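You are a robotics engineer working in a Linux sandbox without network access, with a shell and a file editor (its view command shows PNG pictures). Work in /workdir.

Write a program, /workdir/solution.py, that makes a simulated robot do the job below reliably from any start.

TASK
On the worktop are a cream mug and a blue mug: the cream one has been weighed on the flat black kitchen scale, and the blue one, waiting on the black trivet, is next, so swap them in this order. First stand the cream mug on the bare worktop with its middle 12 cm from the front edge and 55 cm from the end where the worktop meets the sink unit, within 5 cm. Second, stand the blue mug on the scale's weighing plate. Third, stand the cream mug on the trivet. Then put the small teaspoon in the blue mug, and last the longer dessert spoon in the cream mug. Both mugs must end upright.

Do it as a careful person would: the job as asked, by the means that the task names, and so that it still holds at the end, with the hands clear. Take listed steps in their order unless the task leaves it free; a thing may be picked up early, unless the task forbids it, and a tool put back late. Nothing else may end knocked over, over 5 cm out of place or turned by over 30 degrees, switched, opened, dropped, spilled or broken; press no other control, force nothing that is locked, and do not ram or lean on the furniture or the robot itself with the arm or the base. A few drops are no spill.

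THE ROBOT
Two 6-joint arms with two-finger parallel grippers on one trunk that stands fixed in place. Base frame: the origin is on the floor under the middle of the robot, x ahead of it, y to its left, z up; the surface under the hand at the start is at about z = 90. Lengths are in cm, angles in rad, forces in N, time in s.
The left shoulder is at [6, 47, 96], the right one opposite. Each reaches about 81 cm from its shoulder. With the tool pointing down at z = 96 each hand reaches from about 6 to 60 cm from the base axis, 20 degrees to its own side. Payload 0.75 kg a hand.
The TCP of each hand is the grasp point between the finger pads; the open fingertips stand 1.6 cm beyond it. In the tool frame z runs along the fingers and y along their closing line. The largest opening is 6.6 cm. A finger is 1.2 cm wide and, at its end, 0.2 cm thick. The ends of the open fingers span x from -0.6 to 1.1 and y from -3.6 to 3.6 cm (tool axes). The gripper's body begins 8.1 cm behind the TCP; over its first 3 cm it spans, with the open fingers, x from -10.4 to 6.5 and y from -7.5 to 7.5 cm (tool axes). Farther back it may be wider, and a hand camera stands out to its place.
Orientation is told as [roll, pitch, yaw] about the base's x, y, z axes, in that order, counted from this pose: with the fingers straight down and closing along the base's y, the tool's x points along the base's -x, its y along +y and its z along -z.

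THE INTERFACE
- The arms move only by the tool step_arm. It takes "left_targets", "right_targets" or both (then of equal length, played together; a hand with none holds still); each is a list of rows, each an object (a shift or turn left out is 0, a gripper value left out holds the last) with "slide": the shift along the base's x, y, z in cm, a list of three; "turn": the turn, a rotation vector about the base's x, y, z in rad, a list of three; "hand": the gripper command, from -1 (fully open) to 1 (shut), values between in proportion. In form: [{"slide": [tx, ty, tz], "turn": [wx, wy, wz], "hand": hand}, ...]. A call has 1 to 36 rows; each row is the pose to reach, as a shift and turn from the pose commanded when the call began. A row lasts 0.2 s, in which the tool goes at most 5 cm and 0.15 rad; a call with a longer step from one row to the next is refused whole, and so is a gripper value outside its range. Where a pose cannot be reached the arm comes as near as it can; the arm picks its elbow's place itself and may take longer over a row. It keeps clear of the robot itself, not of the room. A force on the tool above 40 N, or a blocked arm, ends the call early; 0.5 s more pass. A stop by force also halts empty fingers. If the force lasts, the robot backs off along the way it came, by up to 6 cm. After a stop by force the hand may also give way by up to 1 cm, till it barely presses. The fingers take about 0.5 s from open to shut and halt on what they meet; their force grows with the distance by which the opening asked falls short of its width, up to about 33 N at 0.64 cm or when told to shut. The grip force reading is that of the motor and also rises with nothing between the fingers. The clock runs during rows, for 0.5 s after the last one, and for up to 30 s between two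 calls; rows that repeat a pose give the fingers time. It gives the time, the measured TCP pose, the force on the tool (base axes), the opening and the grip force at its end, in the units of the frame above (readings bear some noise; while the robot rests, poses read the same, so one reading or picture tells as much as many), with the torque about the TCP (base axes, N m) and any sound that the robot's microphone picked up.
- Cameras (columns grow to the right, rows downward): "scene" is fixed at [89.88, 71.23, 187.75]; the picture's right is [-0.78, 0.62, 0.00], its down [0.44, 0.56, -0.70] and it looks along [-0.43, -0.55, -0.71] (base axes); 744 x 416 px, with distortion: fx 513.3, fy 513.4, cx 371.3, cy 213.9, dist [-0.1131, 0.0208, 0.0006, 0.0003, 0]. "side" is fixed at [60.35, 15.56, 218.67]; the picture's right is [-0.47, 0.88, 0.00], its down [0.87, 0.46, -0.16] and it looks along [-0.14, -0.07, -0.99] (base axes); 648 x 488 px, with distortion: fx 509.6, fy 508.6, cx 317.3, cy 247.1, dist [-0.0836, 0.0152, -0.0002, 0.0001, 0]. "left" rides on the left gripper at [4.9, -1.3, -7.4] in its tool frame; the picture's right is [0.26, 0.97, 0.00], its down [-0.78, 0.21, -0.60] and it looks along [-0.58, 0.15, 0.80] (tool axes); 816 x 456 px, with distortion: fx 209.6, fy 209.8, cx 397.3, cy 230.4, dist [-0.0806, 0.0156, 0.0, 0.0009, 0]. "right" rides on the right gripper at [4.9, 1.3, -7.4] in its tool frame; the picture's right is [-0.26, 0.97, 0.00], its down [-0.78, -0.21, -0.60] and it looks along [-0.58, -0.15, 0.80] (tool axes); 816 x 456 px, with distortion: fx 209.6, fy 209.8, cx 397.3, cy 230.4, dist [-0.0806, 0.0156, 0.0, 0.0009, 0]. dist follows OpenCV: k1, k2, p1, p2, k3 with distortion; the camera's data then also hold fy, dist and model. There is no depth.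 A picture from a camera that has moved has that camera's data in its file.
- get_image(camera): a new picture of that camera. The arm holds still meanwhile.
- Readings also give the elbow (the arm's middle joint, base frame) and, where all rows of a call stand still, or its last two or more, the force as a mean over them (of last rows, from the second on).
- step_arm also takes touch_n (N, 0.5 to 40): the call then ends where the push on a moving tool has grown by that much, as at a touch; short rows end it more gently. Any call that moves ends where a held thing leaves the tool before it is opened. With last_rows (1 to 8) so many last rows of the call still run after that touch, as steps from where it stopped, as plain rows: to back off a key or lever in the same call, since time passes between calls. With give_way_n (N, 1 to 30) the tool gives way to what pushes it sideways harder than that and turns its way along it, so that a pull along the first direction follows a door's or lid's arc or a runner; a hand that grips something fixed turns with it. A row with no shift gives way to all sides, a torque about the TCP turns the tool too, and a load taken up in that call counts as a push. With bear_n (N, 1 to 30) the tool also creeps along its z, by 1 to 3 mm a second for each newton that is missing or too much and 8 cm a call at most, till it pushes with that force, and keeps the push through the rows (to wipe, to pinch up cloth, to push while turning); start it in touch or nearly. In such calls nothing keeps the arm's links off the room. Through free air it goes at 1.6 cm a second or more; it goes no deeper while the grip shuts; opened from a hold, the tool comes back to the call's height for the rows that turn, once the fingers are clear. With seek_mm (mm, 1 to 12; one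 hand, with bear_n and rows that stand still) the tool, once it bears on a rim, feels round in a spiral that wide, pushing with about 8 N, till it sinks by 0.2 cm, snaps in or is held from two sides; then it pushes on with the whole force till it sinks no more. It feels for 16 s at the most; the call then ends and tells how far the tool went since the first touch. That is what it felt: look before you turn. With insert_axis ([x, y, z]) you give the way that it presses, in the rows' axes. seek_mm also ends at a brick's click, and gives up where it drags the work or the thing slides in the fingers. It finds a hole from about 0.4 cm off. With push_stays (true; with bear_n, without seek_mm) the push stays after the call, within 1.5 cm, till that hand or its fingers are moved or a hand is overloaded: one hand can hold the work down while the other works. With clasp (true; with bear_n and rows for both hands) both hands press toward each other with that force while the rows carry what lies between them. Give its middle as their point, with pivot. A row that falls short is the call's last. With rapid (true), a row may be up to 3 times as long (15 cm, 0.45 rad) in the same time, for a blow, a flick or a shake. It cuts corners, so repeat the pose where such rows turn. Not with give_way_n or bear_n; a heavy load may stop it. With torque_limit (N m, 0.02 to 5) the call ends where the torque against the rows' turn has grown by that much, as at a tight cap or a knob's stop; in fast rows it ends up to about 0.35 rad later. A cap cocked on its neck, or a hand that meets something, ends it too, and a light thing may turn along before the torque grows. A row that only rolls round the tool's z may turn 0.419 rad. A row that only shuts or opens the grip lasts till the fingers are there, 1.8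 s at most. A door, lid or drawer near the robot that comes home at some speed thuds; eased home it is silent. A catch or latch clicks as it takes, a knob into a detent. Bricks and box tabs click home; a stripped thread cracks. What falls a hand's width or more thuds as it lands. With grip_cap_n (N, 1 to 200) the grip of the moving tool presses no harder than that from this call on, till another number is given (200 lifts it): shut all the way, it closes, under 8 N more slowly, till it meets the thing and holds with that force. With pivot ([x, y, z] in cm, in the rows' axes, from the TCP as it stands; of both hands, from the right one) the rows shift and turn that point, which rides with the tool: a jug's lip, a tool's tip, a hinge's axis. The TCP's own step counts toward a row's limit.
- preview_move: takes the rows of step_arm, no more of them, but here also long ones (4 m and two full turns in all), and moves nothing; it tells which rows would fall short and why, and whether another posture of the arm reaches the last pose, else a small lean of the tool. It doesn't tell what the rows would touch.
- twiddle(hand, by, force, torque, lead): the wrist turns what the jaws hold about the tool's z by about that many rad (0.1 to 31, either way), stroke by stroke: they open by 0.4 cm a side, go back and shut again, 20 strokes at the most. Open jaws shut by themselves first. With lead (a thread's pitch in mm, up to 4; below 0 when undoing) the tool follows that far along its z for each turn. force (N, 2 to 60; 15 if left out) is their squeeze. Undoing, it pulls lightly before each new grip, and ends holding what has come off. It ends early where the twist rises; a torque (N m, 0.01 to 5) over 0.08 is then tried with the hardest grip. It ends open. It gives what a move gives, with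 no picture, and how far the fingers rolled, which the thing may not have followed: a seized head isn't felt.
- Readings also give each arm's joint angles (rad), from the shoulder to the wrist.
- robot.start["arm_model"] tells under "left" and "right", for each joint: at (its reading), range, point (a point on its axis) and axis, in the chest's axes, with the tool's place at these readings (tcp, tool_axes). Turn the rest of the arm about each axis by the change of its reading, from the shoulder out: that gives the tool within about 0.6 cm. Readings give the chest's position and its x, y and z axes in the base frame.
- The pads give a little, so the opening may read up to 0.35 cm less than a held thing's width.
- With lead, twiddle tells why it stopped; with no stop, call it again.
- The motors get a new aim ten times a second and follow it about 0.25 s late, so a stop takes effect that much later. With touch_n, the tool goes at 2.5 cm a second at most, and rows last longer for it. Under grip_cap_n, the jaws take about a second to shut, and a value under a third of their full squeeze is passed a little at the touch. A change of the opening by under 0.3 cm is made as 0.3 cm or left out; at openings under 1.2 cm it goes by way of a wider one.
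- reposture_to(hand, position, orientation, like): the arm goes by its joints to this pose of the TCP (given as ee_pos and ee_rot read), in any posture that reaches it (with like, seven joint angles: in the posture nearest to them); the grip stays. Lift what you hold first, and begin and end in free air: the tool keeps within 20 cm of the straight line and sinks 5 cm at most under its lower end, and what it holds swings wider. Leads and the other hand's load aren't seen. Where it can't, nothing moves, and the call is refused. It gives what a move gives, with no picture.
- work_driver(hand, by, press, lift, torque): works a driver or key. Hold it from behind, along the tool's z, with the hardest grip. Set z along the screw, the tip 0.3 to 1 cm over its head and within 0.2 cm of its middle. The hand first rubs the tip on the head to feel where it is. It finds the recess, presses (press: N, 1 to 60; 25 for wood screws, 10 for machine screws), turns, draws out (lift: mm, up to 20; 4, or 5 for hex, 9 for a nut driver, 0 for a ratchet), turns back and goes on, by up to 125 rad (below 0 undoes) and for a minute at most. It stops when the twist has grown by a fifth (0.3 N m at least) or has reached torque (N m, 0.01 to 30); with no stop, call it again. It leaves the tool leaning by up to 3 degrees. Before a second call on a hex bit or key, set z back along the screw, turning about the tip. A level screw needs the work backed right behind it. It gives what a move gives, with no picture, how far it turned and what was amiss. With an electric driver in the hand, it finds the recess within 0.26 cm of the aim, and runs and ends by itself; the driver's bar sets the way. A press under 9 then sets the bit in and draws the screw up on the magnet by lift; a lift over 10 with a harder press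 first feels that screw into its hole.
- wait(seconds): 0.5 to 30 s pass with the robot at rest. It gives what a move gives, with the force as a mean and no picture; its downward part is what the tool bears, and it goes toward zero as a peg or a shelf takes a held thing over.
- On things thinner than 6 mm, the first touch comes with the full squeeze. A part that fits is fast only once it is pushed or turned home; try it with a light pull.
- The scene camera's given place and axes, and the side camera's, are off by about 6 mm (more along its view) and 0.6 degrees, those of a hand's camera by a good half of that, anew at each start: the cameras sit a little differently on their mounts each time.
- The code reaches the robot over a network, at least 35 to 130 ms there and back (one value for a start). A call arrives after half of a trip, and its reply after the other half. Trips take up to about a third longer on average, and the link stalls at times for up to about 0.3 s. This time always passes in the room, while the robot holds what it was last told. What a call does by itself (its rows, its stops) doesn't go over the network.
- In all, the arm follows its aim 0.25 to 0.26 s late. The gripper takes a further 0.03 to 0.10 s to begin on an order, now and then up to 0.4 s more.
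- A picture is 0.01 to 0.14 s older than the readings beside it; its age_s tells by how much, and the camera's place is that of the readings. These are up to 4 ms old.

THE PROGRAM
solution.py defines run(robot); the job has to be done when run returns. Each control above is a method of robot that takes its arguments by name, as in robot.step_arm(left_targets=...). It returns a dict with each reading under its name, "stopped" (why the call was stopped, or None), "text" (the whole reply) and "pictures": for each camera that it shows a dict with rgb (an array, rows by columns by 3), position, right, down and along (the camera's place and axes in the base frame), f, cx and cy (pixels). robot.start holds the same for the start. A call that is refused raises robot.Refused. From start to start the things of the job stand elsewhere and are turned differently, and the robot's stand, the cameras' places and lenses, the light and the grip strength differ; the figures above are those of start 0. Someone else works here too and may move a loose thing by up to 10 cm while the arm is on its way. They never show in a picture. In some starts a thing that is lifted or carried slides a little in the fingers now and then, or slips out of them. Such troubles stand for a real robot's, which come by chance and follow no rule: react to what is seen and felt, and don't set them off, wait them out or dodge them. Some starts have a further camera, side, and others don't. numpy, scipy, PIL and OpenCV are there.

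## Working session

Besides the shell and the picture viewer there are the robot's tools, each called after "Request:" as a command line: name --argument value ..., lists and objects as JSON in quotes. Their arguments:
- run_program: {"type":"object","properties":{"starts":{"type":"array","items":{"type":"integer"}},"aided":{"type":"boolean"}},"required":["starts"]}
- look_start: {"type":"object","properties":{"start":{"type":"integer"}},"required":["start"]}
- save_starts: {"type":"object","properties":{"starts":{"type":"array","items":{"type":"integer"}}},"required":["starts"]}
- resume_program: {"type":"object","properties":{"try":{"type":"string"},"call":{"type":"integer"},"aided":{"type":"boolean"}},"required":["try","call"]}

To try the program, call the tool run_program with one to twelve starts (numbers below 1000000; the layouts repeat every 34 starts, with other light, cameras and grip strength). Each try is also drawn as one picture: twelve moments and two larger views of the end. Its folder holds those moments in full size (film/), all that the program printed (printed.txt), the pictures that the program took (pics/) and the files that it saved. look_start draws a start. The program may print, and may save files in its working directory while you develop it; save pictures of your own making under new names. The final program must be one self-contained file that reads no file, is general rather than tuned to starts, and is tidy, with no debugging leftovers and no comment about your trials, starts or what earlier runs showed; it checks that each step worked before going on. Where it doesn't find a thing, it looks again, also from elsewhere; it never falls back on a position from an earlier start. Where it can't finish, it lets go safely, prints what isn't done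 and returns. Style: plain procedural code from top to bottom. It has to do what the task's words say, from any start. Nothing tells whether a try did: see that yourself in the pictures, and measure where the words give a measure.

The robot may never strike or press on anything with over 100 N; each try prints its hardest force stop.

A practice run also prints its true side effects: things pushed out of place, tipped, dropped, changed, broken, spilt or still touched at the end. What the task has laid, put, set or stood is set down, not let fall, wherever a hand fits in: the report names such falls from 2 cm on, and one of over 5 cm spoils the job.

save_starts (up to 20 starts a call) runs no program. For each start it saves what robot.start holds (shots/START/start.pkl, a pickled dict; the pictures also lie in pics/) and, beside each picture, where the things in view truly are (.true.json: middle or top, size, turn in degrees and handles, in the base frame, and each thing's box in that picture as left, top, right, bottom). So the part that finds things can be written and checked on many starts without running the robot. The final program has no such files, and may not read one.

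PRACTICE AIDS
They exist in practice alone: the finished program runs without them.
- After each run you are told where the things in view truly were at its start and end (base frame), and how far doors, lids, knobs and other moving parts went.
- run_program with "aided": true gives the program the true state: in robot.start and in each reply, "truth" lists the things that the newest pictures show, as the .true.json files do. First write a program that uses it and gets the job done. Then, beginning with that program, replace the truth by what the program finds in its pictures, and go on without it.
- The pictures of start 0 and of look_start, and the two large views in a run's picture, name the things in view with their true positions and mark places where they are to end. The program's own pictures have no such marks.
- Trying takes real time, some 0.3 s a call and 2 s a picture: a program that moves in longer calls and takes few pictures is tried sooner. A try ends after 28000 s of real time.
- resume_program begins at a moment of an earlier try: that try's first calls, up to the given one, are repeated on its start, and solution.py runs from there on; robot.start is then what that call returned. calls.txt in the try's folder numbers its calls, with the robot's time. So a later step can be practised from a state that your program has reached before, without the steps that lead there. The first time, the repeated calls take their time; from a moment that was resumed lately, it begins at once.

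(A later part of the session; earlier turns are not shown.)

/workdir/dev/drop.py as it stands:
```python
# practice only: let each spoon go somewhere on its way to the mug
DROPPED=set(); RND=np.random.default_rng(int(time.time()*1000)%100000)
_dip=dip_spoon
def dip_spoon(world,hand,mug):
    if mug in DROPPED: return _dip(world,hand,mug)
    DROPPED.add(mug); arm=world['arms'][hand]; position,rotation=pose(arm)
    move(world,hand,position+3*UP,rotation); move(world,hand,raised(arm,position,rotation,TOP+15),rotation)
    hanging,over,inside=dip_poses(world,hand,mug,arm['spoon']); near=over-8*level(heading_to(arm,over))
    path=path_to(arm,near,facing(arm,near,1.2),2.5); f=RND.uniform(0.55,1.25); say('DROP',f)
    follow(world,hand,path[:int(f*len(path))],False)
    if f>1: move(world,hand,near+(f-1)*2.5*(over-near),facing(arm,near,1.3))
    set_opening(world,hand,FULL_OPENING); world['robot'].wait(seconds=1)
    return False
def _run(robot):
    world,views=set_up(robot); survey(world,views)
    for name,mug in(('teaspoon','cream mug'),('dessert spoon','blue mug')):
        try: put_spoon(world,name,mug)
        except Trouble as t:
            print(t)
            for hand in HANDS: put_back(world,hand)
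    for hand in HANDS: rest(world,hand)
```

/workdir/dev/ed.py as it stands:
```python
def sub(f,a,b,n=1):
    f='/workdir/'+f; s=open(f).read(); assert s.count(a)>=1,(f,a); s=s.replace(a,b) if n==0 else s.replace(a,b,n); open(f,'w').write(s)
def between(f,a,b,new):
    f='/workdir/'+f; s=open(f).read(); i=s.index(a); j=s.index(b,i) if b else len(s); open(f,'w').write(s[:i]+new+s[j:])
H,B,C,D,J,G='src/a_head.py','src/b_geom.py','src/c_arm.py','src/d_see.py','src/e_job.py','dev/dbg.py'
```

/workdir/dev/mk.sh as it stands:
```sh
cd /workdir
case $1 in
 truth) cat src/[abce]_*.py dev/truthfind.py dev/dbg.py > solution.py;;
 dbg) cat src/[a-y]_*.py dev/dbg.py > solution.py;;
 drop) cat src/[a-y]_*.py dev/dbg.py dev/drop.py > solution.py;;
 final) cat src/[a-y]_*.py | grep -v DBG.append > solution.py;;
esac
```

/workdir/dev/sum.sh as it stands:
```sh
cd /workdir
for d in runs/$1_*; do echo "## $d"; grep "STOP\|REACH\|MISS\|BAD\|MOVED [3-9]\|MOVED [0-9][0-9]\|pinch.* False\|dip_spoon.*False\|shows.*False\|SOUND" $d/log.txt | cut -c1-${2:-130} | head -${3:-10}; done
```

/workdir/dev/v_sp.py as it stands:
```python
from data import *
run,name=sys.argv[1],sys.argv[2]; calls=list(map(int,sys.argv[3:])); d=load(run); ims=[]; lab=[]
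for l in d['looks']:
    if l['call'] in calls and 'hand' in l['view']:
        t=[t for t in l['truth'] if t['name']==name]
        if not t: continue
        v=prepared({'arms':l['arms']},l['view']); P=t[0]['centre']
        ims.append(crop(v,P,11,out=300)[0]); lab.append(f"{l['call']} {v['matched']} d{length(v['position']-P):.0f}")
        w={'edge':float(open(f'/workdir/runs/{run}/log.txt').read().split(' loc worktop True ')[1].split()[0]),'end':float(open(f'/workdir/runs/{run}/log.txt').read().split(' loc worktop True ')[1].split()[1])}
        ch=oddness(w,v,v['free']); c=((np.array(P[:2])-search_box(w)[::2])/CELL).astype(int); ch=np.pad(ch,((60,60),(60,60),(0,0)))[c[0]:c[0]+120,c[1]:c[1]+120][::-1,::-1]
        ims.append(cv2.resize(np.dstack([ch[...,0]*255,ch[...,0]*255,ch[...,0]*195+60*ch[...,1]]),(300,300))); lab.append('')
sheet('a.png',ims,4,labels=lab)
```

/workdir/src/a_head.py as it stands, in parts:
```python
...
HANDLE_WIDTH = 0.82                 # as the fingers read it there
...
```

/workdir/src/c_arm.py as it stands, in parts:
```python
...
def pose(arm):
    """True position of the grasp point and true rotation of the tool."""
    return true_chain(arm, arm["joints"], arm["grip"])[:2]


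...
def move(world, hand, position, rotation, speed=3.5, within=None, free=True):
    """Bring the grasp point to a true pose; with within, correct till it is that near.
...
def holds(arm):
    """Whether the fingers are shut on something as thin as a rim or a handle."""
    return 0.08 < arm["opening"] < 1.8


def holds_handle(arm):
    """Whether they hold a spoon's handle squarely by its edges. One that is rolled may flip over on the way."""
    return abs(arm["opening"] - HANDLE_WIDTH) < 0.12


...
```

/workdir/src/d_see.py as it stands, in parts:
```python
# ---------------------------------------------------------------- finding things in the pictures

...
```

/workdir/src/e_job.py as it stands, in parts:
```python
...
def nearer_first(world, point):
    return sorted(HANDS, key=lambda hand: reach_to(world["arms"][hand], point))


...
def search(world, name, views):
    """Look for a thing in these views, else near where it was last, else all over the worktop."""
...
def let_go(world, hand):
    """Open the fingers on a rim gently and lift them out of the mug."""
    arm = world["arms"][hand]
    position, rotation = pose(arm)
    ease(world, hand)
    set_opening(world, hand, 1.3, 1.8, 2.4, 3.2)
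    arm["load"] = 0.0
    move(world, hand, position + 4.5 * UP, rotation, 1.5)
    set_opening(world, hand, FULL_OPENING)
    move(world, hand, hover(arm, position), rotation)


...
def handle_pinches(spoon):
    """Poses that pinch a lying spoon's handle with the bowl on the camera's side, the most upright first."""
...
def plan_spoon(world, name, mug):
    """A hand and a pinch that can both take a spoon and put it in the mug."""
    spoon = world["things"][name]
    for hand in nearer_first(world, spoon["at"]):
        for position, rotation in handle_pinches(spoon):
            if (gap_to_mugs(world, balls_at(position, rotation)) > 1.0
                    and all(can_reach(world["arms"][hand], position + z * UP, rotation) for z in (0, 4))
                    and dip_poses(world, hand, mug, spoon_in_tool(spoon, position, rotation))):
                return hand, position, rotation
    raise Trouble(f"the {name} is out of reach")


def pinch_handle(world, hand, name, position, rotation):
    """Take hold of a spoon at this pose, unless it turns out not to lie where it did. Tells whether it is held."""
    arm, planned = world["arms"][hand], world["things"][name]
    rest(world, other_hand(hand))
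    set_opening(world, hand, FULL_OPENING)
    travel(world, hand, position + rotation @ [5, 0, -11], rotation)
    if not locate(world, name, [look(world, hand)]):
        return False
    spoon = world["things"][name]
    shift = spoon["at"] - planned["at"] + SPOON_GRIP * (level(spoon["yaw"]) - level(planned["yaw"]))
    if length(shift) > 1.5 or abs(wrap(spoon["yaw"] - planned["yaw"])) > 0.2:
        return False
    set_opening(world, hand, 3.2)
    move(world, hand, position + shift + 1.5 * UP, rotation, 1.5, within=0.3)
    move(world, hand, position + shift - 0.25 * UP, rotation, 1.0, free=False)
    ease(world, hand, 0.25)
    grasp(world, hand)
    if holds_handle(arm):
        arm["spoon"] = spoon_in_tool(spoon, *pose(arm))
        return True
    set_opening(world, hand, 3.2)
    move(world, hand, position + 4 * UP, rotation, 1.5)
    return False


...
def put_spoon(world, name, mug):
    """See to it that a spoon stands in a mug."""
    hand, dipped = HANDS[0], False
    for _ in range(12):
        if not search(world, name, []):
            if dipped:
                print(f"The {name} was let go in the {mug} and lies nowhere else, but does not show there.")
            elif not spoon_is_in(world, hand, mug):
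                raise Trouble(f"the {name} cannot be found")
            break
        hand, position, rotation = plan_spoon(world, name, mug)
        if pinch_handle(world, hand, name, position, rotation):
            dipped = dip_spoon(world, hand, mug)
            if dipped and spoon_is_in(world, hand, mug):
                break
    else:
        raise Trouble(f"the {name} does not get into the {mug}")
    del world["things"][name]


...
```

View /workdir/v/a.png

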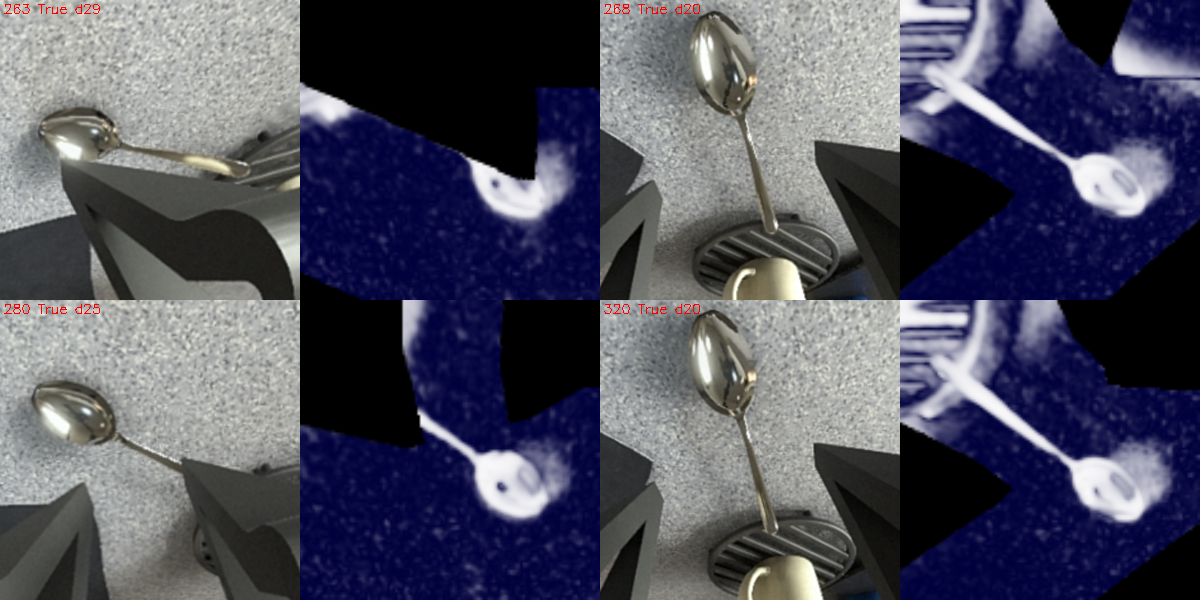

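```bash
cd /workdir/dev && cat > e2.py <<'E'
from ed import *
sub(J,'''    for hand in nearer_first(world, spoon["at"]):
        for position, rotation in handle_pinches(spoon):
''','''    for position, rotation in handle_pinches(spoon):
        for hand in nearer_first(world, position):
''')
between(C,'def holds_handle','# ------','')
sub(J,'''def pinch_handle(world, hand, name, position, rotation):
    """Take hold of a spoon at this pose, unless it turns out not to lie where it did. Tells whether it is held."""
''','''def pinch_handle(world, hand, name, position, rotation, give):
    """Take hold of a spoon at this pose, unless it turns out not to lie where it did. Tells whether it is held.

    If the opening differs from the handle's width by more than give, the hold is not square and is given up.
    """
''')
sub(J,'    if holds_handle(arm):\n','    if holds(arm) and abs(arm["opening"] - HANDLE_WIDTH) < give:\n')
sub(J,'''    position, rotation = pose(arm)

    def bring(*poses):
        return all(not move(world, hand, *goal, 2.5) and holds_handle(arm) for goal in poses)
''','''    (position, rotation), width = pose(arm), arm["opening"]

    def bring(*poses):
        return all(not move(world, hand, *goal, 2.5) and abs(arm["opening"] - width) < 0.15 for goal in poses)
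''')
sub(J,'''    for _ in range(12):
        if not search(world, name, []):''','''    for attempt in range(12):
        if not search(world, name, []):''')
sub(J,'if pinch_handle(world, hand, name, position, rotation):','if pinch_handle(world, hand, name, position, rotation, 0.12 if attempt < 3 else 0.55):')
E
python e2.py && sh mk.sh dbg && python lint.py | head -3; cat t_plan.py; grep -n "holds_handle" *.py ../src/*.py
```

```text
unused top []
undefined top _n
unused local truth_of {'world'}
from data import *
import sys
from multiprocessing import Pool
def one(s):
    rng=np.random.default_rng(s); w,V=cached(s); T=start_truth(s); out=[]
    for anyyaw in (0,1):
      for k in range(8):
        name=list(SPOONS)[k%2]; mug=MUGS[k%2]; L=SPOONS[name]
        th={n:dict(T[n]) for n in STANDS}; th['blue mug']=dict(at=T['scale']['at']+np.r_[rng.uniform(-2,2,2),0],yaw=T['blue mug']['yaw']); th['cream mug']=dict(at=T['trivet']['at']+np.r_[rng.uniform(-2,2,2),0],yaw=T['cream mug']['yaw'])
        w['things']=th; w['edge'],w['end']=T['edge'],T['end']
        while 1:
            mid0=T[name]['at']+L/2*level(T[name]['yaw'])
            mid=mid0+rng.uniform(3,10)*level(rng.uniform(0,6.28))
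            if anyyaw: mid=mid0+rng.uniform(0,0.8)*(at_height(th[mug]['at'],TOP)-mid0)+rng.uniform(0,6)*level(rng.uniform(0,6.28))
            yaw=T[name]['yaw']+(rng.uniform(-3.14,3.14) if anyyaw else rng.normal(0,0.3))
            sp=dict(at=mid-L/2*level(yaw),yaw=yaw); P=sp['at']+np.outer(np.linspace(0,L,20),level(yaw)); half=np.where(np.arange(20)<6,0.1*L,0.5)
            if P[:,0].min()>T['edge'] and min((gap_to_stand(w,n,P)-half).min() for n in STANDS)>0.3: break
        th[name]=sp; g=sp['at']+SPOON_GRIP*level(yaw); gap=min(gap_to_stand(w,n,g) for n in STANDS)
        try: h,p,R=plan_spoon(w,name,mug); ok=1
        except Trouble: ok=0
        out.append([s,anyyaw,k%2,ok,mid[0]-T['edge'],mid[1],np.degrees(wrap(yaw)),gap,T['edge']])
    return out
if __name__=='__main__':
    with Pool(2) as p: R=np.array(sum(p.map(one,range(34)),[]))
    for a in (0,1):
        X=R[R[:,1]==a]; print(a,'fail',(X[:,3]==0).mean(),'gap<2.3',(X[:,7]<2.3).mean()); print(X[X[:,3]==0][:14])
e2.py:7:between(C,'def holds_handle','# ------','')
e2.py:16:sub(J,'    if holds_handle(arm):\n','    if holds(arm) and abs(arm["opening"] - HANDLE_WIDTH) < give:\n')
e2.py:20:        return all(not move(world, hand, *goal, 2.5) and holds_handle(arm) for goal in poses)
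```

```bash
cd /workdir/dev && sed -i 's/h,p,R=plan_spoon(w,name,mug); ok=1/h,p,R=plan_spoon(w,name,mug); ok=1+abs(R[:,2]@level(yaw+np.pi\/2))/; s/print(X\[X\[:,3\]==0\]\[:14\])/print(X[X[:,3]==0][:14]); print("b.18",(X[:,3]>1.1).mean(),"b.35",(X[:,3]>1.25).mean()); print(X[X[:,3]>1.25])/' t_plan.py && time python t_plan.py
```

```text
0 fail 0.0 gap<2.3 0.007352941176470588
[]
b.18 0.007352941176470588 b.35 0.0
[]
1 fail 0.007352941176470588 gap<2.3 0.0625
[[ 23.     1.     0.     0.    25.03 -19.18  -1.03   1.74  22.  ]
 [ 26.     1.     0.     0.    26.12 -17.6   -2.51   1.61  22.  ]]
b.18 0.03308823529411765 b.35 0.007352941176470588
[[  8.     1.     1.     1.33  18.46  10.15  45.53   9.77  32.  ]
 [ 20.     1.     0.     1.33  21.47 -19.68 123.23   3.63  27.  ]]
real	0m4.748s
user	0m7.958s
sys	0m0.237s
```

Request:
run_program --starts '[177,182,187,188,189,191,192,193,194,195,196,197]' --aided true

```text
start 177: the program ran to its end; ended at 299 s after 179 calls; force stops 0; side effects: none; picture: runs/032_start177/film.png
truly, at the start (base frame, cm): mug middle [54.8, -8.7, 96.5], turned -90.0 degrees; clear worktop end top [60.0, 9.0, 90.0], turned -90.0 degrees; mug middle [55.0, -26.7, 96.5], turned -90.0 degrees; kitchen scale pan top [54.8, -6.9, 91.8], turned -90.0 degrees; trivet top [55.0, -24.9, 91.8], turned -90.0 degrees; teaspoon middle [33.2, 5.0, 90.7], turned 26.0 degrees; spoon middle [38.7, -45.3, 90.9], turned -131.0 degrees; kitchen scale tare button middle [44.4, -12.4, 91.9], slid to -0.0 (shut 0.0, open 0.2); trivet middle [55.0, -24.9, 90.9], turned -90.0 degrees; kitchen scale middle [53.0, -6.9, 90.9], turned -90.0 degrees
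truly, at the end (base frame, cm): mug middle [55.8, -25.9, 96.5], turned -98.0 degrees; clear worktop end top [60.0, 9.0, 90.0], turned -90.0 degrees; mug middle [55.6, -8.3, 96.5], turned -74.0 degrees; kitchen scale pan top [54.8, -6.9, 91.8], turned -90.0 degrees; trivet top [55.0, -24.9, 91.8], turned -90.0 degrees; teaspoon middle [57.0, -8.2, 99.1], turned 141.0 degrees; spoon middle [58.5, -22.9, 100.1], turned -158.0 degrees; trivet middle [55.0, -24.9, 90.9], turned -90.0 degrees; kitchen scale tare button middle [44.4, -12.4, 91.9], slid to -0.0 (shut 0.0, open 0.2)
truly, parts that move: kitchen scale tare button slides from 0 (shut) to 2 (open) mm: -0 at the start, -0 to -0 on the way, -0 at the end; top drawer unit drawer slides from 0 (shut) to 475 (open) mm: 0 at the start, 0 to 0 on the way, 0 at the end

start 182: the program ran to its end; ended at 479 s after 288 calls; force stops 0; side effects: none; picture: runs/032_start182/film.png
truly, at the start (base frame, cm): mug middle [59.8, -7.9, 96.5], turned -90.0 degrees; clear worktop end top [65.0, 9.0, 90.0], turned -90.0 degrees; mug middle [60.0, -25.9, 96.5], turned -90.0 degrees; kitchen scale pan top [59.8, -6.1, 91.8], turned -90.0 degrees; trivet top [60.0, -24.1, 91.8], turned -90.0 degrees; teaspoon middle [37.6, 14.5, 90.7], turned -79.0 degrees; spoon middle [38.7, -28.4, 90.9], turned 90.0 degrees; kitchen scale tare button middle [49.4, -11.6, 91.9], slid to -0.0 (shut 0.0, open 0.2); trivet middle [60.0, -24.1, 90.9], turned -90.0 degrees; kitchen scale middle [58.0, -6.1, 90.9], turned -90.0 degrees
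truly, at the end (base frame, cm): mug middle [60.5, -25.2, 96.5], turned -96.0 degrees; clear worktop end top [65.0, 9.0, 90.0], turned -90.0 degrees; mug middle [59.7, -8.0, 96.5], turned -74.0 degrees; kitchen scale pan top [59.8, -6.1, 91.8], turned -90.0 degrees; trivet top [60.0, -24.1, 91.8], turned -90.0 degrees; teaspoon middle [57.5, -4.1, 99.2], turned -47.0 degrees; spoon middle [63.0, -22.2, 100.1], turned -159.0 degrees; trivet middle [60.0, -24.1, 90.9], turned -90.0 degrees
truly, parts that move: kitchen scale tare button slides from 0 (shut) to 2 (open) mm: -0 at the start, -0 to -0 on the way, -0 at the end; top drawer unit drawer slides from 0 (shut) to 475 (open) mm: 0 at the start, 0 to 0 on the way, 0 at the end
The teaspoon was let go in the blue mug and lies nowhere else, but does not show there.

start 187: the program ran to its end; ended at 264 s after 163 calls; force stops 0; side effects: none; picture: runs/032_start187/film.png
truly, at the start (base frame, cm): mug middle [49.8, 7.5, 96.5], turned -90.0 degrees; clear worktop end top [55.0, 24.0, 90.0], turned -90.0 degrees; mug middle [50.0, -10.5, 96.5], turned -90.0 degrees; kitchen scale pan top [49.8, 9.3, 91.8], turned -90.0 degrees; trivet top [50.0, -8.7, 91.8], turned -90.0 degrees; teaspoon middle [34.4, 27.0, 90.7], turned 14.0 degrees; spoon middle [29.0, -25.4, 90.9], turned -37.0 degrees; new carbon filter middle [63.0, -55.0, 90.3], its own corners [[45.1, -29.0, 90.4], [45.2, -81.2, 90.4], [80.9, -81.2, 90.4], [81.0, -28.9, 90.4]], 100% lying open; top drawer unit drawer middle [45.7, -57.7, 77.8], slid to 0.0 (shut 0.0, open 47.5); new grease filter middle [63.0, -55.0, 90.1], its own corners [[45.1, -29.0, 90.1], [45.2, -81.2, 90.1], [80.9, -81.2, 90.1], [80.9, -28.9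, 90.1]], 100% lying open
truly, at the end (base frame, cm): mug middle [49.6, -10.1, 96.5], turned -121.0 degrees; clear worktop end top [55.0, 24.0, 90.0], turned -90.0 degrees; mug middle [49.3, 6.1, 96.5], turned -77.0 degrees; kitchen scale pan top [49.8, 9.3, 91.8], turned -90.0 degrees; trivet top [50.0, -8.7, 91.8], turned -90.0 degrees; teaspoon middle [50.7, 6.4, 99.0], turned 139.0 degrees; spoon middle [52.8, -7.0, 100.0], turned -140.0 degrees; new carbon filter middle [63.0, -55.0, 90.3], its own corners [[45.1, -29.0, 90.4], [45.2, -81.2, 90.4], [80.9, -81.2, 90.4], [81.0, -28.9, 90.4]], 100% lying open; new grease filter middle [63.0, -55.0, 90.1], its own corners [[45.1, -29.0, 90.1], [45.2, -81.2, 90.1], [80.9, -81.2, 90.1], [80.9, -28.9, 90.1]], 100% lying open; top drawer unit drawer middle [45.7, -57.7, 77.8], slid to 0.0 (shut 0.0, open 47.5)
truly, parts that move: top drawer unit drawer slides from 0 (shut) to 475 (open) mm: 0 at the start, 0 to 0 on the way, 0 at the end; kitchen scale tare button slides from 0 (shut) to 2 (open) mm: -0 at the start, -0 to -0 on the way, -0 at the end; left pan cupboard door turns from 0 (shut) to 94 (open) degrees: 0 at the start, 0 to 0 on the way, 0 at the end; right pan cupboard door turns from 0 (shut) to 94 (open) degrees: 0 at the start, 0 to 0 on the way, 0 at the end

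start 188: the program ran to its end; ended at 267 s after 154 calls; force stops 0; side effects: none; picture: runs/032_start188/film.png
truly, at the start (base frame, cm): mug middle [49.8, 8.5, 96.5], turned -90.0 degrees; clear worktop end top [55.0, 24.0, 90.0], turned -90.0 degrees; mug middle [50.0, -9.5, 96.5], turned -90.0 degrees; kitchen scale pan top [49.8, 10.3, 91.8], turned -90.0 degrees; trivet top [50.0, -7.7, 91.8], turned -90.0 degrees; teaspoon middle [26.3, 25.1, 90.7], turned -105.0 degrees; spoon middle [33.5, -31.2, 90.9], turned 8.0 degrees; new carbon filter middle [63.0, -55.0, 90.3], its own corners [[45.1, -29.0, 90.4], [45.2, -81.2, 90.4], [80.9, -81.2, 90.4], [81.0, -28.9, 90.4]], 100% lying open; top drawer unit drawer middle [45.7, -57.7, 77.8], slid to 0.0 (shut 0.0, open 47.5); new grease filter middle [63.0, -55.0, 90.1], its own corners [[45.1, -29.0, 90.1], [45.2, -81.2, 90.1], [80.9, -81.2, 90.1], [80.9, -28.9, 90.1]], 100% lying open
truly, at the end (base frame, cm): mug middle [51.0, -7.0, 96.5], turned -81.0 degrees; clear worktop end top [55.0, 24.0, 90.0], turned -90.0 degrees; mug middle [49.0, 7.3, 96.5], turned -75.0 degrees; kitchen scale pan top [49.8, 10.3, 91.8], turned -90.0 degrees; trivet top [50.0, -7.7, 91.8], turned -90.0 degrees; teaspoon middle [50.5, 6.9, 99.3], turned 146.0 degrees; spoon middle [52.6, -3.4, 100.0], turned -135.0 degrees; new carbon filter middle [63.0, -55.0, 90.3], its own corners [[45.1, -29.0, 90.4], [45.2, -81.2, 90.4], [80.9, -81.2, 90.4], [81.0, -28.9, 90.4]], 100% lying open; new grease filter middle [63.0, -55.0, 90.1], its own corners [[45.1, -29.0, 90.1], [45.2, -81.2, 90.1], [80.9, -81.2, 90.1], [80.9, -28.9, 90.1]], 100% lying open
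truly, parts that move: top drawer unit drawer slides from 0 (shut) to 475 (open) mm: 0 at the start, 0 to 0 on the way, 0 at the end; kitchen scale tare button slides from 0 (shut) to 2 (open) mm: -0 at the start, -0 to -0 on the way, -0 at the end

start 189: the program ran to its end; ended at 301 s after 195 calls; force stops 0; side effects: none; picture: runs/032_start189/film.png
truly, at the start (base frame, cm): mug middle [49.8, 6.8, 96.5], turned -90.0 degrees; clear worktop end top [55.0, 14.0, 90.0], turned -90.0 degrees; mug middle [50.0, -11.2, 96.5], turned -90.0 degrees; kitchen scale pan top [49.8, 8.6, 91.8], turned -90.0 degrees; trivet top [50.0, -9.4, 91.8], turned -90.0 degrees; teaspoon middle [31.0, 21.2, 90.7], turned 73.0 degrees; spoon middle [31.0, -26.0, 90.9], turned -110.0 degrees
truly, at the end (base frame, cm): mug middle [49.7, -10.6, 96.5], turned -110.0 degrees; clear worktop end top [55.0, 14.0, 90.0], turned -90.0 degrees; mug middle [48.7, 5.1, 96.5], turned -77.0 degrees; kitchen scale pan top [49.8, 8.6, 91.8], turned -90.0 degrees; trivet top [50.0, -9.4, 91.8], turned -90.0 degrees; teaspoon middle [50.1, 5.2, 99.0], turned 131.0 degrees; spoon middle [52.3, -7.1, 100.0], turned -140.0 degrees; new carbon filter middle [63.0, -65.0, 90.3], its own corners [[45.1, -39.0, 90.4], [45.2, -91.2, 90.4], [80.9, -91.2, 90.4], [81.0, -38.9, 90.4]], 100% lying open; new grease filter middle [63.0, -65.0, 90.1], its own corners [[45.1, -39.0, 90.1], [45.2, -91.2, 90.1], [80.9, -91.2, 90.1], [80.9, -38.9, 90.1]], 100% lying open
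truly, parts that move: kitchen scale tare button slides from 0 (shut) to 2 (open) mm: -0 at the start, -0 to -0 on the way, -0 at the end

start 191: the program ran to its end; ended at 307 s after 184 calls; force stops 0; side effects: none; picture: runs/032_start191/film.png
truly, at the start (base frame, cm): mug middle [49.8, 1.4, 96.5], turned -90.0 degrees; clear worktop end top [55.0, 9.0, 90.0], turned -90.0 degrees; mug middle [50.0, -16.6, 96.5], turned -90.0 degrees; kitchen scale pan top [49.8, 3.2, 91.8], turned -90.0 degrees; trivet top [50.0, -14.8, 91.8], turned -90.0 degrees; teaspoon middle [36.0, 18.8, 90.7], turned 42.0 degrees; spoon middle [34.0, -36.3, 90.9], turned 15.0 degrees; kitchen scale tare button middle [39.4, -2.3, 91.9], slid to -0.0 (shut 0.0, open 0.2); trivet middle [50.0, -14.8, 90.9], turned -90.0 degrees; kitchen scale middle [48.0, 3.2, 90.9], turned -90.0 degrees
truly, at the end (base frame, cm): mug middle [49.4, -15.6, 96.5], turned -137.0 degrees; clear worktop end top [55.0, 9.0, 90.0], turned -90.0 degrees; mug middle [50.7, 2.1, 96.5], turned -74.0 degrees; kitchen scale pan top [49.8, 3.2, 91.8], turned -90.0 degrees; trivet top [50.0, -14.8, 91.8], turned -90.0 degrees; teaspoon middle [51.8, 2.1, 99.0], turned 137.0 degrees; spoon middle [52.8, -12.8, 100.0], turned -141.0 degrees; trivet middle [50.0, -14.8, 90.9], turned -90.0 degrees
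truly, parts that move: kitchen scale tare button slides from 0 (shut) to 2 (open) mm: -0 at the start, -0 to -0 on the way, -0 at the end

start 192: the program ran to its end; ended at 263 s after 160 calls; force stops 0; side effects: none; picture: runs/032_start192/film.png
truly, at the start (base frame, cm): mug middle [54.8, -4.2, 96.5], turned -90.0 degrees; clear worktop end top [60.0, 14.0, 90.0], turned -90.0 degrees; mug middle [55.0, -22.2, 96.5], turned -90.0 degrees; kitchen scale pan top [54.8, -2.4, 91.8], turned -90.0 degrees; trivet top [55.0, -20.4, 91.8], turned -90.0 degrees; teaspoon middle [32.0, 20.3, 90.7], turned 55.0 degrees; spoon middle [32.3, -39.2, 90.9], turned 94.0 degrees; kitchen scale tare button middle [44.4, -7.9, 91.9], slid to -0.0 (shut 0.0, open 0.2); trivet middle [55.0, -20.4, 90.9], turned -90.0 degrees; kitchen scale middle [53.0, -2.4, 90.9], turned -90.0 degrees
truly, at the end (base frame, cm): mug middle [55.1, -21.9, 96.5], turned -95.0 degrees; clear worktop end top [60.0, 14.0, 90.0], turned -90.0 degrees; mug middle [54.8, -4.6, 96.5], turned -77.0 degrees; kitchen scale pan top [54.8, -2.4, 91.8], turned -90.0 degrees; trivet top [55.0, -20.4, 91.8], turned -90.0 degrees; teaspoon middle [56.0, -4.7, 99.1], turned 133.0 degrees; spoon middle [57.7, -19.0, 100.1], turned -147.0 degrees; trivet middle [55.0, -20.4, 90.9], turned -90.0 degrees
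truly, parts that move: kitchen scale tare button slides from 0 (shut) to 2 (open) mm: -0 at the start, -0 to -0 on the way, -0 at the end; left pan cupboard door turns from 0 (shut) to 94 (open) degrees: 0 at the start, 0 to 0 on the way, 0 at the end; top drawer unit drawer slides from 0 (shut) to 475 (open) mm: 0 at the start, 0 to 0 on the way, 0 at the end; second drawer unit drawer slides from 0 (shut) to 475 (open) mm: 0 at the start, 0 to 0 on the way, 0 at the end

start 193: the program ran to its end; ended at 250 s after 154 calls; force stops 0; side effects: none; picture: runs/032_start193/film.png
truly, at the start (base frame, cm): mug middle [49.8, 7.7, 96.5], turned -90.0 degrees; clear worktop end top [55.0, 14.0, 90.0], turned -90.0 degrees; mug middle [50.0, -10.3, 96.5], turned -90.0 degrees; kitchen scale pan top [49.8, 9.5, 91.8], turned -90.0 degrees; trivet top [50.0, -8.5, 91.8], turned -90.0 degrees; teaspoon middle [28.3, 27.4, 90.7], turned 134.0 degrees; spoon middle [30.8, -29.7, 90.9], turned -53.0 degrees
truly, at the end (base frame, cm): mug middle [50.7, -8.9, 96.5], turned -97.0 degrees; clear worktop end top [55.0, 14.0, 90.0], turned -90.0 degrees; mug middle [49.1, 7.5, 96.5], turned -49.0 degrees; kitchen scale pan top [49.8, 9.5, 91.8], turned -90.0 degrees; trivet top [50.0, -8.5, 91.8], turned -90.0 degrees; teaspoon middle [49.7, 7.5, 98.9], turned 138.0 degrees; spoon middle [53.1, -5.6, 100.0], turned -143.0 degrees; new carbon filter middle [63.0, -65.0, 90.3], its own corners [[45.1, -39.0, 90.4], [45.2, -91.2, 90.4], [80.9, -91.2, 90.4], [81.0, -38.9, 90.4]], 100% lying open; new grease filter middle [63.0, -65.0, 90.1], its own corners [[45.1, -39.0, 90.1], [45.2, -91.2, 90.1], [80.9, -91.2, 90.1], [80.9, -38.9, 90.1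]], 100% lying open
truly, parts that move: kitchen scale tare button slides from 0 (shut) to 2 (open) mm: -0 at the start, -0 to -0 on the way, -0 at the end; left pan cupboard door turns from 0 (shut) to 94 (open) degrees: 0 at the start, 0 to 0 on the way, 0 at the end

start 194: the program ran to its end; ended at 307 s after 187 calls; force stops 0; side effects: none; picture: runs/032_start194/film.png
truly, at the start (base frame, cm): mug middle [54.8, 6.4, 96.5], turned -90.0 degrees; clear worktop end top [60.0, 14.0, 90.0], turned -90.0 degrees; mug middle [55.0, -11.6, 96.5], turned -90.0 degrees; kitchen scale pan top [54.8, 8.2, 91.8], turned -90.0 degrees; trivet top [55.0, -9.8, 91.8], turned -90.0 degrees; teaspoon middle [34.7, 20.6, 90.7], turned -110.0 degrees; spoon middle [32.6, -28.0, 90.9], turned -80.0 degrees; kitchen scale tare button middle [44.4, 2.7, 91.9], slid to -0.0 (shut 0.0, open 0.2); trivet middle [55.0, -9.8, 90.9], turned -90.0 degrees; kitchen scale middle [53.0, 8.2, 90.9], turned -90.0 degrees
truly, at the end (base frame, cm): mug middle [54.6, -11.2, 96.5], turned -111.0 degrees; clear worktop end top [60.0, 14.0, 90.0], turned -90.0 degrees; mug middle [53.4, 4.8, 96.5], turned -78.0 degrees; kitchen scale pan top [54.8, 8.2, 91.8], turned -90.0 degrees; trivet top [55.0, -9.8, 91.8], turned -90.0 degrees; teaspoon middle [55.6, 5.0, 99.3], turned 142.0 degrees; spoon middle [57.4, -7.9, 100.1], turned -138.0 degrees
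truly, parts that move: kitchen scale tare button slides from 0 (shut) to 2 (open) mm: -0 at the start, -0 to -0 on the way, -0 at the end

start 195: the program ran to its end; ended at 373 s after 216 calls; force stops 0; side effects: none; picture: runs/032_start195/film.png
truly, at the start (base frame, cm): mug middle [49.8, 6.1, 96.5], turned -90.0 degrees; clear worktop end top [55.0, 14.0, 90.0], turned -90.0 degrees; mug middle [50.0, -11.9, 96.5], turned -90.0 degrees; kitchen scale pan top [49.8, 7.9, 91.8], turned -90.0 degrees; trivet top [50.0, -10.1, 91.8], turned -90.0 degrees; teaspoon middle [28.4, 5.9, 90.7], turned -18.0 degrees; spoon middle [35.5, -21.9, 90.9], turned 96.0 degrees; kitchen scale tare button middle [39.4, 2.4, 91.9], slid to -0.0 (shut 0.0, open 0.2); trivet middle [50.0, -10.1, 90.9], turned -90.0 degrees; kitchen scale middle [48.0, 7.9, 90.9], turned -90.0 degrees
truly, at the end (base frame, cm): mug middle [49.5, -11.5, 96.5], turned -125.0 degrees; clear worktop end top [55.0, 14.0, 90.0], turned -90.0 degrees; mug middle [48.8, 4.3, 96.5], turned -77.0 degrees; kitchen scale pan top [49.8, 7.9, 91.8], turned -90.0 degrees; trivet top [50.0, -10.1, 91.8], turned -90.0 degrees; teaspoon middle [49.9, 4.2, 99.0], turned 137.0 degrees; spoon middle [52.8, -8.5, 100.1], turned -141.0 degrees; new carbon filter middle [63.0, -65.0, 90.3], its own corners [[45.1, -39.0, 90.4], [45.2, -91.2, 90.4], [80.9, -91.2, 90.4], [81.0, -38.9, 90.4]], 100% lying open; new grease filter middle [63.0, -65.0, 90.1], its own corners [[45.1, -39.0, 90.1], [45.2, -91.2, 90.1], [80.9, -91.2, 90.1], [80.9, -38.9, 90.1]], 100% lying open
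truly, parts that move: kitchen scale tare button slides from 0 (shut) to 2 (open) mm: -0 at the start, -0 to -0 on the way, -0 at the end; top drawer unit drawer slides from 0 (shut) to 475 (open) mm: 0 at the start, 0 to 0 on the way, 0 at the end

start 196: the program ran to its end; ended at 274 s after 168 calls; force stops 0; side effects: none; picture: runs/032_start196/film.png
truly, at the start (base frame, cm): mug middle [49.8, 9.1, 96.5], turned -90.0 degrees; clear worktop end top [55.0, 24.0, 90.0], turned -90.0 degrees; mug middle [50.0, -8.9, 96.5], turned -90.0 degrees; kitchen scale pan top [49.8, 10.9, 91.8], turned -90.0 degrees; trivet top [50.0, -7.1, 91.8], turned -90.0 degrees; teaspoon middle [28.0, 22.6, 90.7], turned -139.0 degrees; spoon middle [32.4, -27.4, 90.9], turned 22.0 degrees; new carbon filter middle [63.0, -55.0, 90.3], its own corners [[45.1, -29.0, 90.4], [45.2, -81.2, 90.4], [80.9, -81.2, 90.4], [81.0, -28.9, 90.4]], 100% lying open; top drawer unit drawer middle [45.7, -57.7, 77.8], slid to 0.0 (shut 0.0, open 47.5); new grease filter middle [63.0, -55.0, 90.1], its own corners [[45.1, -29.0, 90.1], [45.2, -81.2, 90.1], [80.9, -81.2, 90.1], [80.9, -28.9, 90.1]], 100% lying open
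truly, at the end (base frame, cm): mug middle [50.6, -7.5, 96.5], turned -95.0 degrees; clear worktop end top [55.0, 24.0, 90.0], turned -90.0 degrees; mug middle [48.5, 6.9, 96.5], turned -77.0 degrees; kitchen scale pan top [49.8, 10.9, 91.8], turned -90.0 degrees; trivet top [50.0, -7.1, 91.8], turned -90.0 degrees; teaspoon middle [49.7, 6.8, 99.0], turned 133.0 degrees; spoon middle [52.9, -4.0, 100.1], turned -134.0 degrees; new carbon filter middle [63.0, -55.0, 90.3], its own corners [[45.1, -29.0, 90.4], [45.2, -81.2, 90.4], [80.9, -81.2, 90.4], [81.0, -28.9, 90.4]], 100% lying open; new grease filter middle [63.0, -55.0, 90.1], its own corners [[45.1, -29.0, 90.1], [45.2, -81.2, 90.1], [80.9, -81.2, 90.1], [80.9, -28.9, 90.1]], 100% lying open; top drawer unit drawer middle [45.7, -57.7, 77.8], slid to 0.0 (shut 0.0, open 47.5)
truly, parts that move: top drawer unit drawer slides from 0 (shut) to 475 (open) mm: 0 at the start, 0 to 0 on the way, 0 at the end; kitchen scale tare button slides from 0 (shut) to 2 (open) mm: -0 at the start, -0 to -0 on the way, -0 at the end; left pan cupboard door turns from 0 (shut) to 94 (open) degrees: 0 at the start, 0 to 0 on the way, 0 at the end; second drawer unit drawer slides from 0 (shut) to 475 (open) mm: 0 at the start, 0 to 0 on the way, 0 at the end

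start 197: the program ran to its end; ended at 274 s after 160 calls; force stops 0; side effects: none; picture: runs/032_start197/film.png
truly, at the start (base frame, cm): mug middle [49.8, 3.9, 96.5], turned -90.0 degrees; clear worktop end top [55.0, 24.0, 90.0], turned -90.0 degrees; mug middle [50.0, -14.1, 96.5], turned -90.0 degrees; kitchen scale pan top [49.8, 5.7, 91.8], turned -90.0 degrees; trivet top [50.0, -12.3, 91.8], turned -90.0 degrees; teaspoon middle [33.2, 20.0, 90.7], turned -19.0 degrees; spoon middle [32.1, -27.0, 90.9], turned 69.0 degrees; kitchen scale tare button middle [39.4, 0.2, 91.9], slid to -0.0 (shut 0.0, open 0.2); trivet middle [50.0, -12.3, 90.9], turned -90.0 degrees; kitchen scale middle [48.0, 5.7, 90.9], turned -90.0 degrees
truly, at the end (base frame, cm): mug middle [49.4, -13.4, 96.5], turned -127.0 degrees; clear worktop end top [55.0, 24.0, 90.0], turned -90.0 degrees; mug middle [49.2, 2.9, 96.5], turned -76.0 degrees; kitchen scale pan top [49.8, 5.7, 91.8], turned -90.0 degrees; trivet top [50.0, -12.3, 91.8], turned -90.0 degrees; teaspoon middle [50.7, 3.1, 99.0], turned 134.0 degrees; spoon middle [52.2, -10.0, 100.1], turned -136.0 degrees; new carbon filter middle [63.0, -55.0, 90.3], its own corners [[45.1, -29.0, 90.4], [45.2, -81.2, 90.4], [80.9, -81.2, 90.4], [81.0, -28.9, 90.4]], 100% lying open; new grease filter middle [63.0, -55.0, 90.1], its own corners [[45.1, -29.0, 90.1], [45.2, -81.2, 90.1], [80.9, -81.2, 90.1], [80.9, -28.9, 90.1]], 100% lying open; top drawer unit drawer middle [45.7, -57.7, 77.8], slid to 0.0 (shut 0.0, open 47.5)
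truly, parts that move: kitchen scale tare button slides from 0 (shut) to 2 (open) mm: -0 at the start, -0 to -0 on the way, -0 at the end; top drawer unit drawer slides from 0 (shut) to 475 (open) mm: 0 at the start, 0 to 0 on the way, 0 at the end
```

```bash
cd /workdir; sh dev/sum.sh 032 130 7; awk '/== put_spoon tea/,/== put_spoon dess/' runs/032_start182/log.txt | grep -v "view \|ease" | cut -c1-170 | sed -n '18,62p'
```

```text
## runs/032_start177
   STOP 135 stopped in row 6 (right hand): the held thing left the tool; the commanded pose is now the measured one
 -> dip_spoon right cream mug False cpu 32
 loc #141 dessert spoon MISS rr [ 0.17  0.67 14.36] best [ 63.04 -35.17  48.7  -35.91] 1.7s
## runs/032_start182
 shows blue mug False [10.47]
 shows blue mug False [6.7]
 shows blue mug False [2.44]
 shows blue mug False [6.48]
 loc #130 teaspoon MISS ll [ 0.12  1.   12.88] best [53.45  5.19 66.14  2.93] 1.7s
 loc #134 teaspoon MISS ll [ 0.39  0.97 14.5 ] best [31.45  1.25 31.88 15.74] 1.5s
 loc #139 teaspoon MISS ll [ 0.13  0.   15.21] best [38.85  4.15 29.97 16.51] 1.8s
## runs/032_start187
## runs/032_start188
## runs/032_start189
 -> pinch_handle left teaspoon False cpu 31
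 loc #128 teaspoon ok ll [ 1.08  1.   14.2 ] at [28.2 23.3 90. ] -108 MOVED 6.9 err [0.1 0.2 0.3] 1 0.5s
## runs/032_start191
 loc #62 cream mug ok r [ 0.94  0.72 -0.03] at [29.9 -6.8 90. ] -115 MOVED 5.5 err [-0.1 -0.3  0. ] -0 0.1s
 -> pinch_rim right cream mug False cpu 22
   STOP 141 stopped in row 3 (right hand): the held thing left the tool; the commanded pose is now the measured one
 -> dip_spoon right cream mug False cpu 33
## runs/032_start192
## runs/032_start193
## runs/032_start194
 loc #55 cream mug MISS rff [0.62 0.58 0.  ] best [39.88 -6.68 90.  ] 0.2s
 -> pinch_handle left teaspoon False cpu 27
 loc #109 teaspoon MISS ll [ 0.08  1.   14.48] best [41.47 27.22 27.   26.52] 1.7s
 loc #113 teaspoon MISS ll [ 0.07  1.   14.12] best [41.52 27.31 27.43 26.37] 1.5s
 loc #118 teaspoon ok ll [ 1.23  1.   14.21] at [35.   6.4 90. ] 76 MOVED 8.4 err [-0.5 -0.   0.1] 1 1.3s
## runs/032_start195
 loc #4 teaspoon MISS rlrlff [ 0.26  0.73 19.6 ] best [25.19 20.32 18.83 38.86] 3.4s
 loc #9 teaspoon MISS rr [ 0.67  1.   20.51] best [ 43.   -70.11  44.96 -49.69] 1.5s
 loc #15 teaspoon MISS ll [ 0.1   0.   11.93] best [56.33 17.59 44.42 18.34] 1.3s
 loc #21 teaspoon MISS rr [ 0.55  0.15 12.08] best [ 42.87 -56.04  44.99 -44.15] 1.5s
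 loc #27 teaspoon MISS ll [ 0.34  0.92 19.72] best [21.74 14.79 21.51 -4.93] 1.6s
 loc #32 teaspoon MISS ll [ 0.36  1.   12.84] best [ 37.92 -19.31  33.19  -7.38] 1.8s
 loc #38 teaspoon MISS rr [ 0.62  1.   11.66] best [ 43.89 -63.54  44.53 -51.9 ] 1.5s
## runs/032_start196
 loc #6 blue mug MISS ff [0.85 0.17 0.  ] best [49.69 -7.09 91.8 ] 0.2s
 loc #67 cream mug ok r [0.85 0.52 0.  ] at [33.9 -1.5 90. ] -100 MOVED 7.0 err [-0.1 -0.1  0. ] 5 0.1s
 -> pinch_rim right cream mug False cpu 22
## runs/032_start197
  move l #100 x1 t=144.7 [36.7 19.1 94.5] err [ 0.04 -0.06  0.03] [0.1 0.2 0.1] lag [ -0. -38. -16.  -0.   7.   1.] w 0.79 F [-0.2, 0.0, -10.1]
      T 101 teaspoon (43.7, 14.5, 104.0) -77.0 7
  move l #101 x1 t=147.1 [ 42.6  19.1 105. ] err [-0.1  -0.04 -0.29] [0.1 0.5 0. ] lag [ -2.  -2. -24.  -2.   9.  -6.] w 0.79 F [-17.0, 12.1, -10.3]
  move r #102 x1 t=150.6 [ 39.9 -20.7 114. ] err [-0.12 -0.04  0.28] [-0.  -0.1  0.2] lag [ 3.  0. -1. -0. -6.  2.] w 6.61 F [0.8, -1.7, 8.0]
      T 103 teaspoon (48.4, 4.0, 110.2) 169.0 62
      T 104 teaspoon (50.8, 2.2, 111.6) 134.0 69
  move l #104 x2 t=161.3 [ 51.3   1.5 116.2] err [-0.04 -0.1  -0.07] [0.7 0.2 0.1] lag [ -1.  -7. -15.   9. -13. -14.] w 0.79 F [-13.5, 13.4, -5.5]
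      T 105 teaspoon (58.3, -5.3, 112.1) -48.0 100
  move l #105 x1 t=164.1 [ 57.   -4.1 116.2] err [0.08 0.02 0.27] [-0.4  0.2 -0.4] lag [  1.  -7. -19.  13. -10. -14.] w 0.79 F [-17.0, 17.3, -3.8]
 loc #108 blue mug ok rff [1.14 0.79 0.  ] at [58.8 -6.  91.8] -70 err [-0.3  0.2  0. ] 4 0.2s
      T 109 teaspoon (58.5, -5.1, 112.1) -45.0 100
      T 110 teaspoon (58.3, -5.3, 111.9) -45.0 100
  move l #110 x2 t=167.0 [ 57.   -4.2 116.2] err [ 0.04 -0.02  0.07] [ 0.1 -0.4 -0.5] lag [  1.  -9.  -2.  19.  -8. -13.] w 0.79 F [2.2, -3.8, 5.5]
      T 111 teaspoon (58.3, -5.1, 99.8) -45.0 100
  move l #111 x1 t=170.4 [ 57.   -4.2 104.2] err [0.01 0.04 0.  ] [ 0.2 -0.3 -0.1] lag [ 1. -6. -6.  9. -7. -6.] w 0.79 F [3.1, -3.7, 6.1]
 loc #112 blue mug ok r [1.08 0.75 0.  ] at [58.9 -6.  91.8] -70 err [-0.2  0.2  0. ] 4 0.1s
      T 113 teaspoon (57.5, -4.1, 99.2) -47.0 110
  move l #114 x1 t=176.5 [ 50.    2.9 105.7] err [-0.03 -0.05  0.03] [ 0.4 -0.6 -0.2] lag [ -1. -47.  -3.   5.  -6.  -1.] w 6.61 F [13.1, -13.5, -4.3]
 -> dip_spoon left blue mug True cpu 29
  move r #115 x1 t=180.1 [ 31. -47. 116.] err [-0.09 -0.16 -0.14] [-0.1  0.2 -0.5] lag [ -0.  -1. -17.  -1.   8.   2.] w 6.61 F [-7.8, 1.9, -10.9]
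  move l #116 x1 t=181.7 [ 50.    2.9 114. ] err [-0.08  0.01  0.2 ] [ 0.2  0.2 -0.2] lag [ -1. -40. -19.   2.  -4.  -2.] w 6.61 F [-0.7, -0.7, -8.9]
  move l #117 x1 t=185.4 [ 42.9  10.1 114. ] err [-0.07 -0.03  0.21] [-0.1 -0.2 -0.3] lag [ -2.  -4. -16.   1.   0.   1.] w 6.61 F [-14.1, 12.9, -12.1]
 loc #118 blue mug ok l [ 1.1   0.76 -0.  ] at [58.8 -6.  91.8] -70 err [-0.4  0.2  0. ] 4 0.1s
 shows blue mug False [10.47]
  move l #119 x1 t=187.1 [ 42.8  10.  114. ] err [-0.   -0.03 -0.01] [ 0.2  0.2 -0. ] lag [-2. -9. -8.  1. -8.  5.] w 6.61 F [-12.7, 11.0, -10.6]
 loc #120 blue mug ok l [ 1.1   0.75 -0.  ] at [58.8 -6.1 91.8] -70 err [-0.4  0.2  0. ] 4 0.1s
 shows blue mug False [6.7]
  move l #121 x1 t=192.0 [ 31.  47. 116.] err [ 0.2   0.08 -0.09] [ 0.2 -0.3  0.2] lag [ -2. -24.  -4.   2.   3.   2.] w 6.61 F [13.2, -1.6, 8.1]
  move r #122 x1 t=196.0 [ 47.2 -15.  114. ] err [-0.09  0.21 -0.06] [-0.  0.  0.] lag [ -3.  -3. -17.   6.  -4.  -3.] w 6.61 F [-16.1, -11.4, -10.4]
 loc #123 blue mug ok r [ 1.02  0.72 -0.  ] at [58.9 -6.1 91.8] -75 err [-0.3  0.1  0. ] -1 0.1s
 shows blue mug False [2.44]
  move r #124 x1 t=197.6 [ 47.3 -15.1 114. ] err [0.02 0.14 0.03] [ 0.  -0.3  0.1] lag [-5. -3. -1.  6.  1. -5.] w 6.61 F [0.3, 1.5, 5.5]
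 loc #125 blue mug ok r [ 1.03  0.73 -0.01] at [58.9 -6.1 91.8] -75 err [-0.3  0.1  0. ] -1 0.1s
 shows blue mug False [6.48]
 -> spoon_is_in left blue mug False cpu 32
  move r #126 x1 t=202.3 [ 31. -47. 116.] err [ 0.03 -0.09 -0.03] [-0.3  0.1  0.1] lag [ -4. -25.  -1.   3.   7.  -1.] w 6.61 F [13.8, 1.0, 10.1]
  move l #127 x1 t=205.5 [ 31.9  20.2 114. ] err [-0.06  0.19 -0.  ] [-0.   0.  -0.1] lag [  4.  -2. -15.   0.  -7.   1.] w 6.61 F [-9.1, 9.8, -8.6]
  move l #129 x1 t=207.6 [ 31.8  20.3 104.9] err [-0.01 -0.16  0.11] [-0.1 -0.1 -0.3] lag [  1. -34.   1.   0.  -7.   3.] w 6.61 F [12.0, -11.1, 5.5]
 loc #130 teaspoon MISS ll [ 0.12  1.   12.88] best [53.45  5.19 66.14  2.93] 1.7s
  move l #131 x1 t=211.2 [ 31.8  22.5 114. ] err [-0.09  0.08  0.15] [-0.1 -0.3  0.4] lag [ -4. -27. -15.   1.   1.  -3.] w 6.61 F [-2.0, 0.5, -9.0]
  move l #133 x1 t=213.3 [ 31.7  22.6 105.1] err [0.1  0.09 0.15] [-0.1 -0.   0.2] lag [ -0. -30.   4.   1. -11.   5.] w 6.61 F [10.2, -9.7, 5.5]
 loc #134 teaspoon MISS ll [ 0.39  0.97 14.5 ] best [31.45  1.25 31.88 15.74] 1.5s
  move l #135 x1 t=217.0 [ 31.9  22.7 114. ] err [-0.07  0.06 -0.02] [-0.2  0.1 -0. ] lag [  2.   1. -20.  -3.   3.  -3.] w 6.61 F [-10.0, 8.6, -11.8]
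  move l #136 x1 t=218.4 [ 38.3  21.9 114. ] err [ 0.2   0.17 -0.04] [ 0.3 -0.3 -0.1] lag [ -0.  -1. -18.   3.   4.   4.] w 6.61 F [-13.3, 9.5, -11.8]
  move l #138 x1 t=220.6 [ 38.4  22.1 105. ] err [ 0.   -0.11 -0.15] [-0.2  0.3  0.2] lag [ -0. -38.   2.  -1.  -8.   0.] w 6.61 F [13.7, -9.6, 6.5]
```

```bash
cd /workdir && grep "loc.*teaspoon" runs/032_start195/log.txt | cut -c1-150; cd dev && python v_sp.py 032_start195 teaspoon 2 4 13 15 25 27 30 32
```

```text
 loc #4 teaspoon MISS rlrlff [ 0.26  0.73 19.6 ] best [25.19 20.32 18.83 38.86] 3.4s
 loc #9 teaspoon MISS rr [ 0.67  1.   20.51] best [ 43.   -70.11  44.96 -49.69] 1.5s
 loc #15 teaspoon MISS ll [ 0.1   0.   11.93] best [56.33 17.59 44.42 18.34] 1.3s
 loc #21 teaspoon MISS rr [ 0.55  0.15 12.08] best [ 42.87 -56.04  44.99 -44.15] 1.5s
 loc #27 teaspoon MISS ll [ 0.34  0.92 19.72] best [21.74 14.79 21.51 -4.93] 1.6s
 loc #32 teaspoon MISS ll [ 0.36  1.   12.84] best [ 37.92 -19.31  33.19  -7.38] 1.8s
 loc #38 teaspoon MISS rr [ 0.62  1.   11.66] best [ 43.89 -63.54  44.53 -51.9 ] 1.5s
 loc #43 teaspoon MISS rr [ 0.67  0.99 17.65] best [ 43.84 -39.26  61.48 -38.46] 1.7s
 loc #49 teaspoon MISS ll [ 0.31  1.   10.56] best [21.32  9.86 21.33 20.42] 1.7s
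 loc #55 teaspoon MISS rr [ 0.41  1.   13.1 ] best [ 45.4  -54.19  43.97 -41.17] 1.5s
 loc #61 teaspoon MISS ll [ 0.08  1.   18.5 ] best [34.06  6.19 17.12 13.62] 1.4s
 loc #66 teaspoon ok ll [ 1.    1.   14.15] at [35.   3.9 90. ] 161 err [-0.   0.1  0. ] -1 0.4s
 loc #148 teaspoon ok ll [ 0.89  1.   14.25] at [35.1  3.8 90. ] 161 err [0. 0. 0.] -1 0.5s
 loc #153 teaspoon ok l [ 1.08  1.   13.85] at [35.1  3.9 90. ] 163 err [0.1 0.2 0. ] 1 0.4s
```

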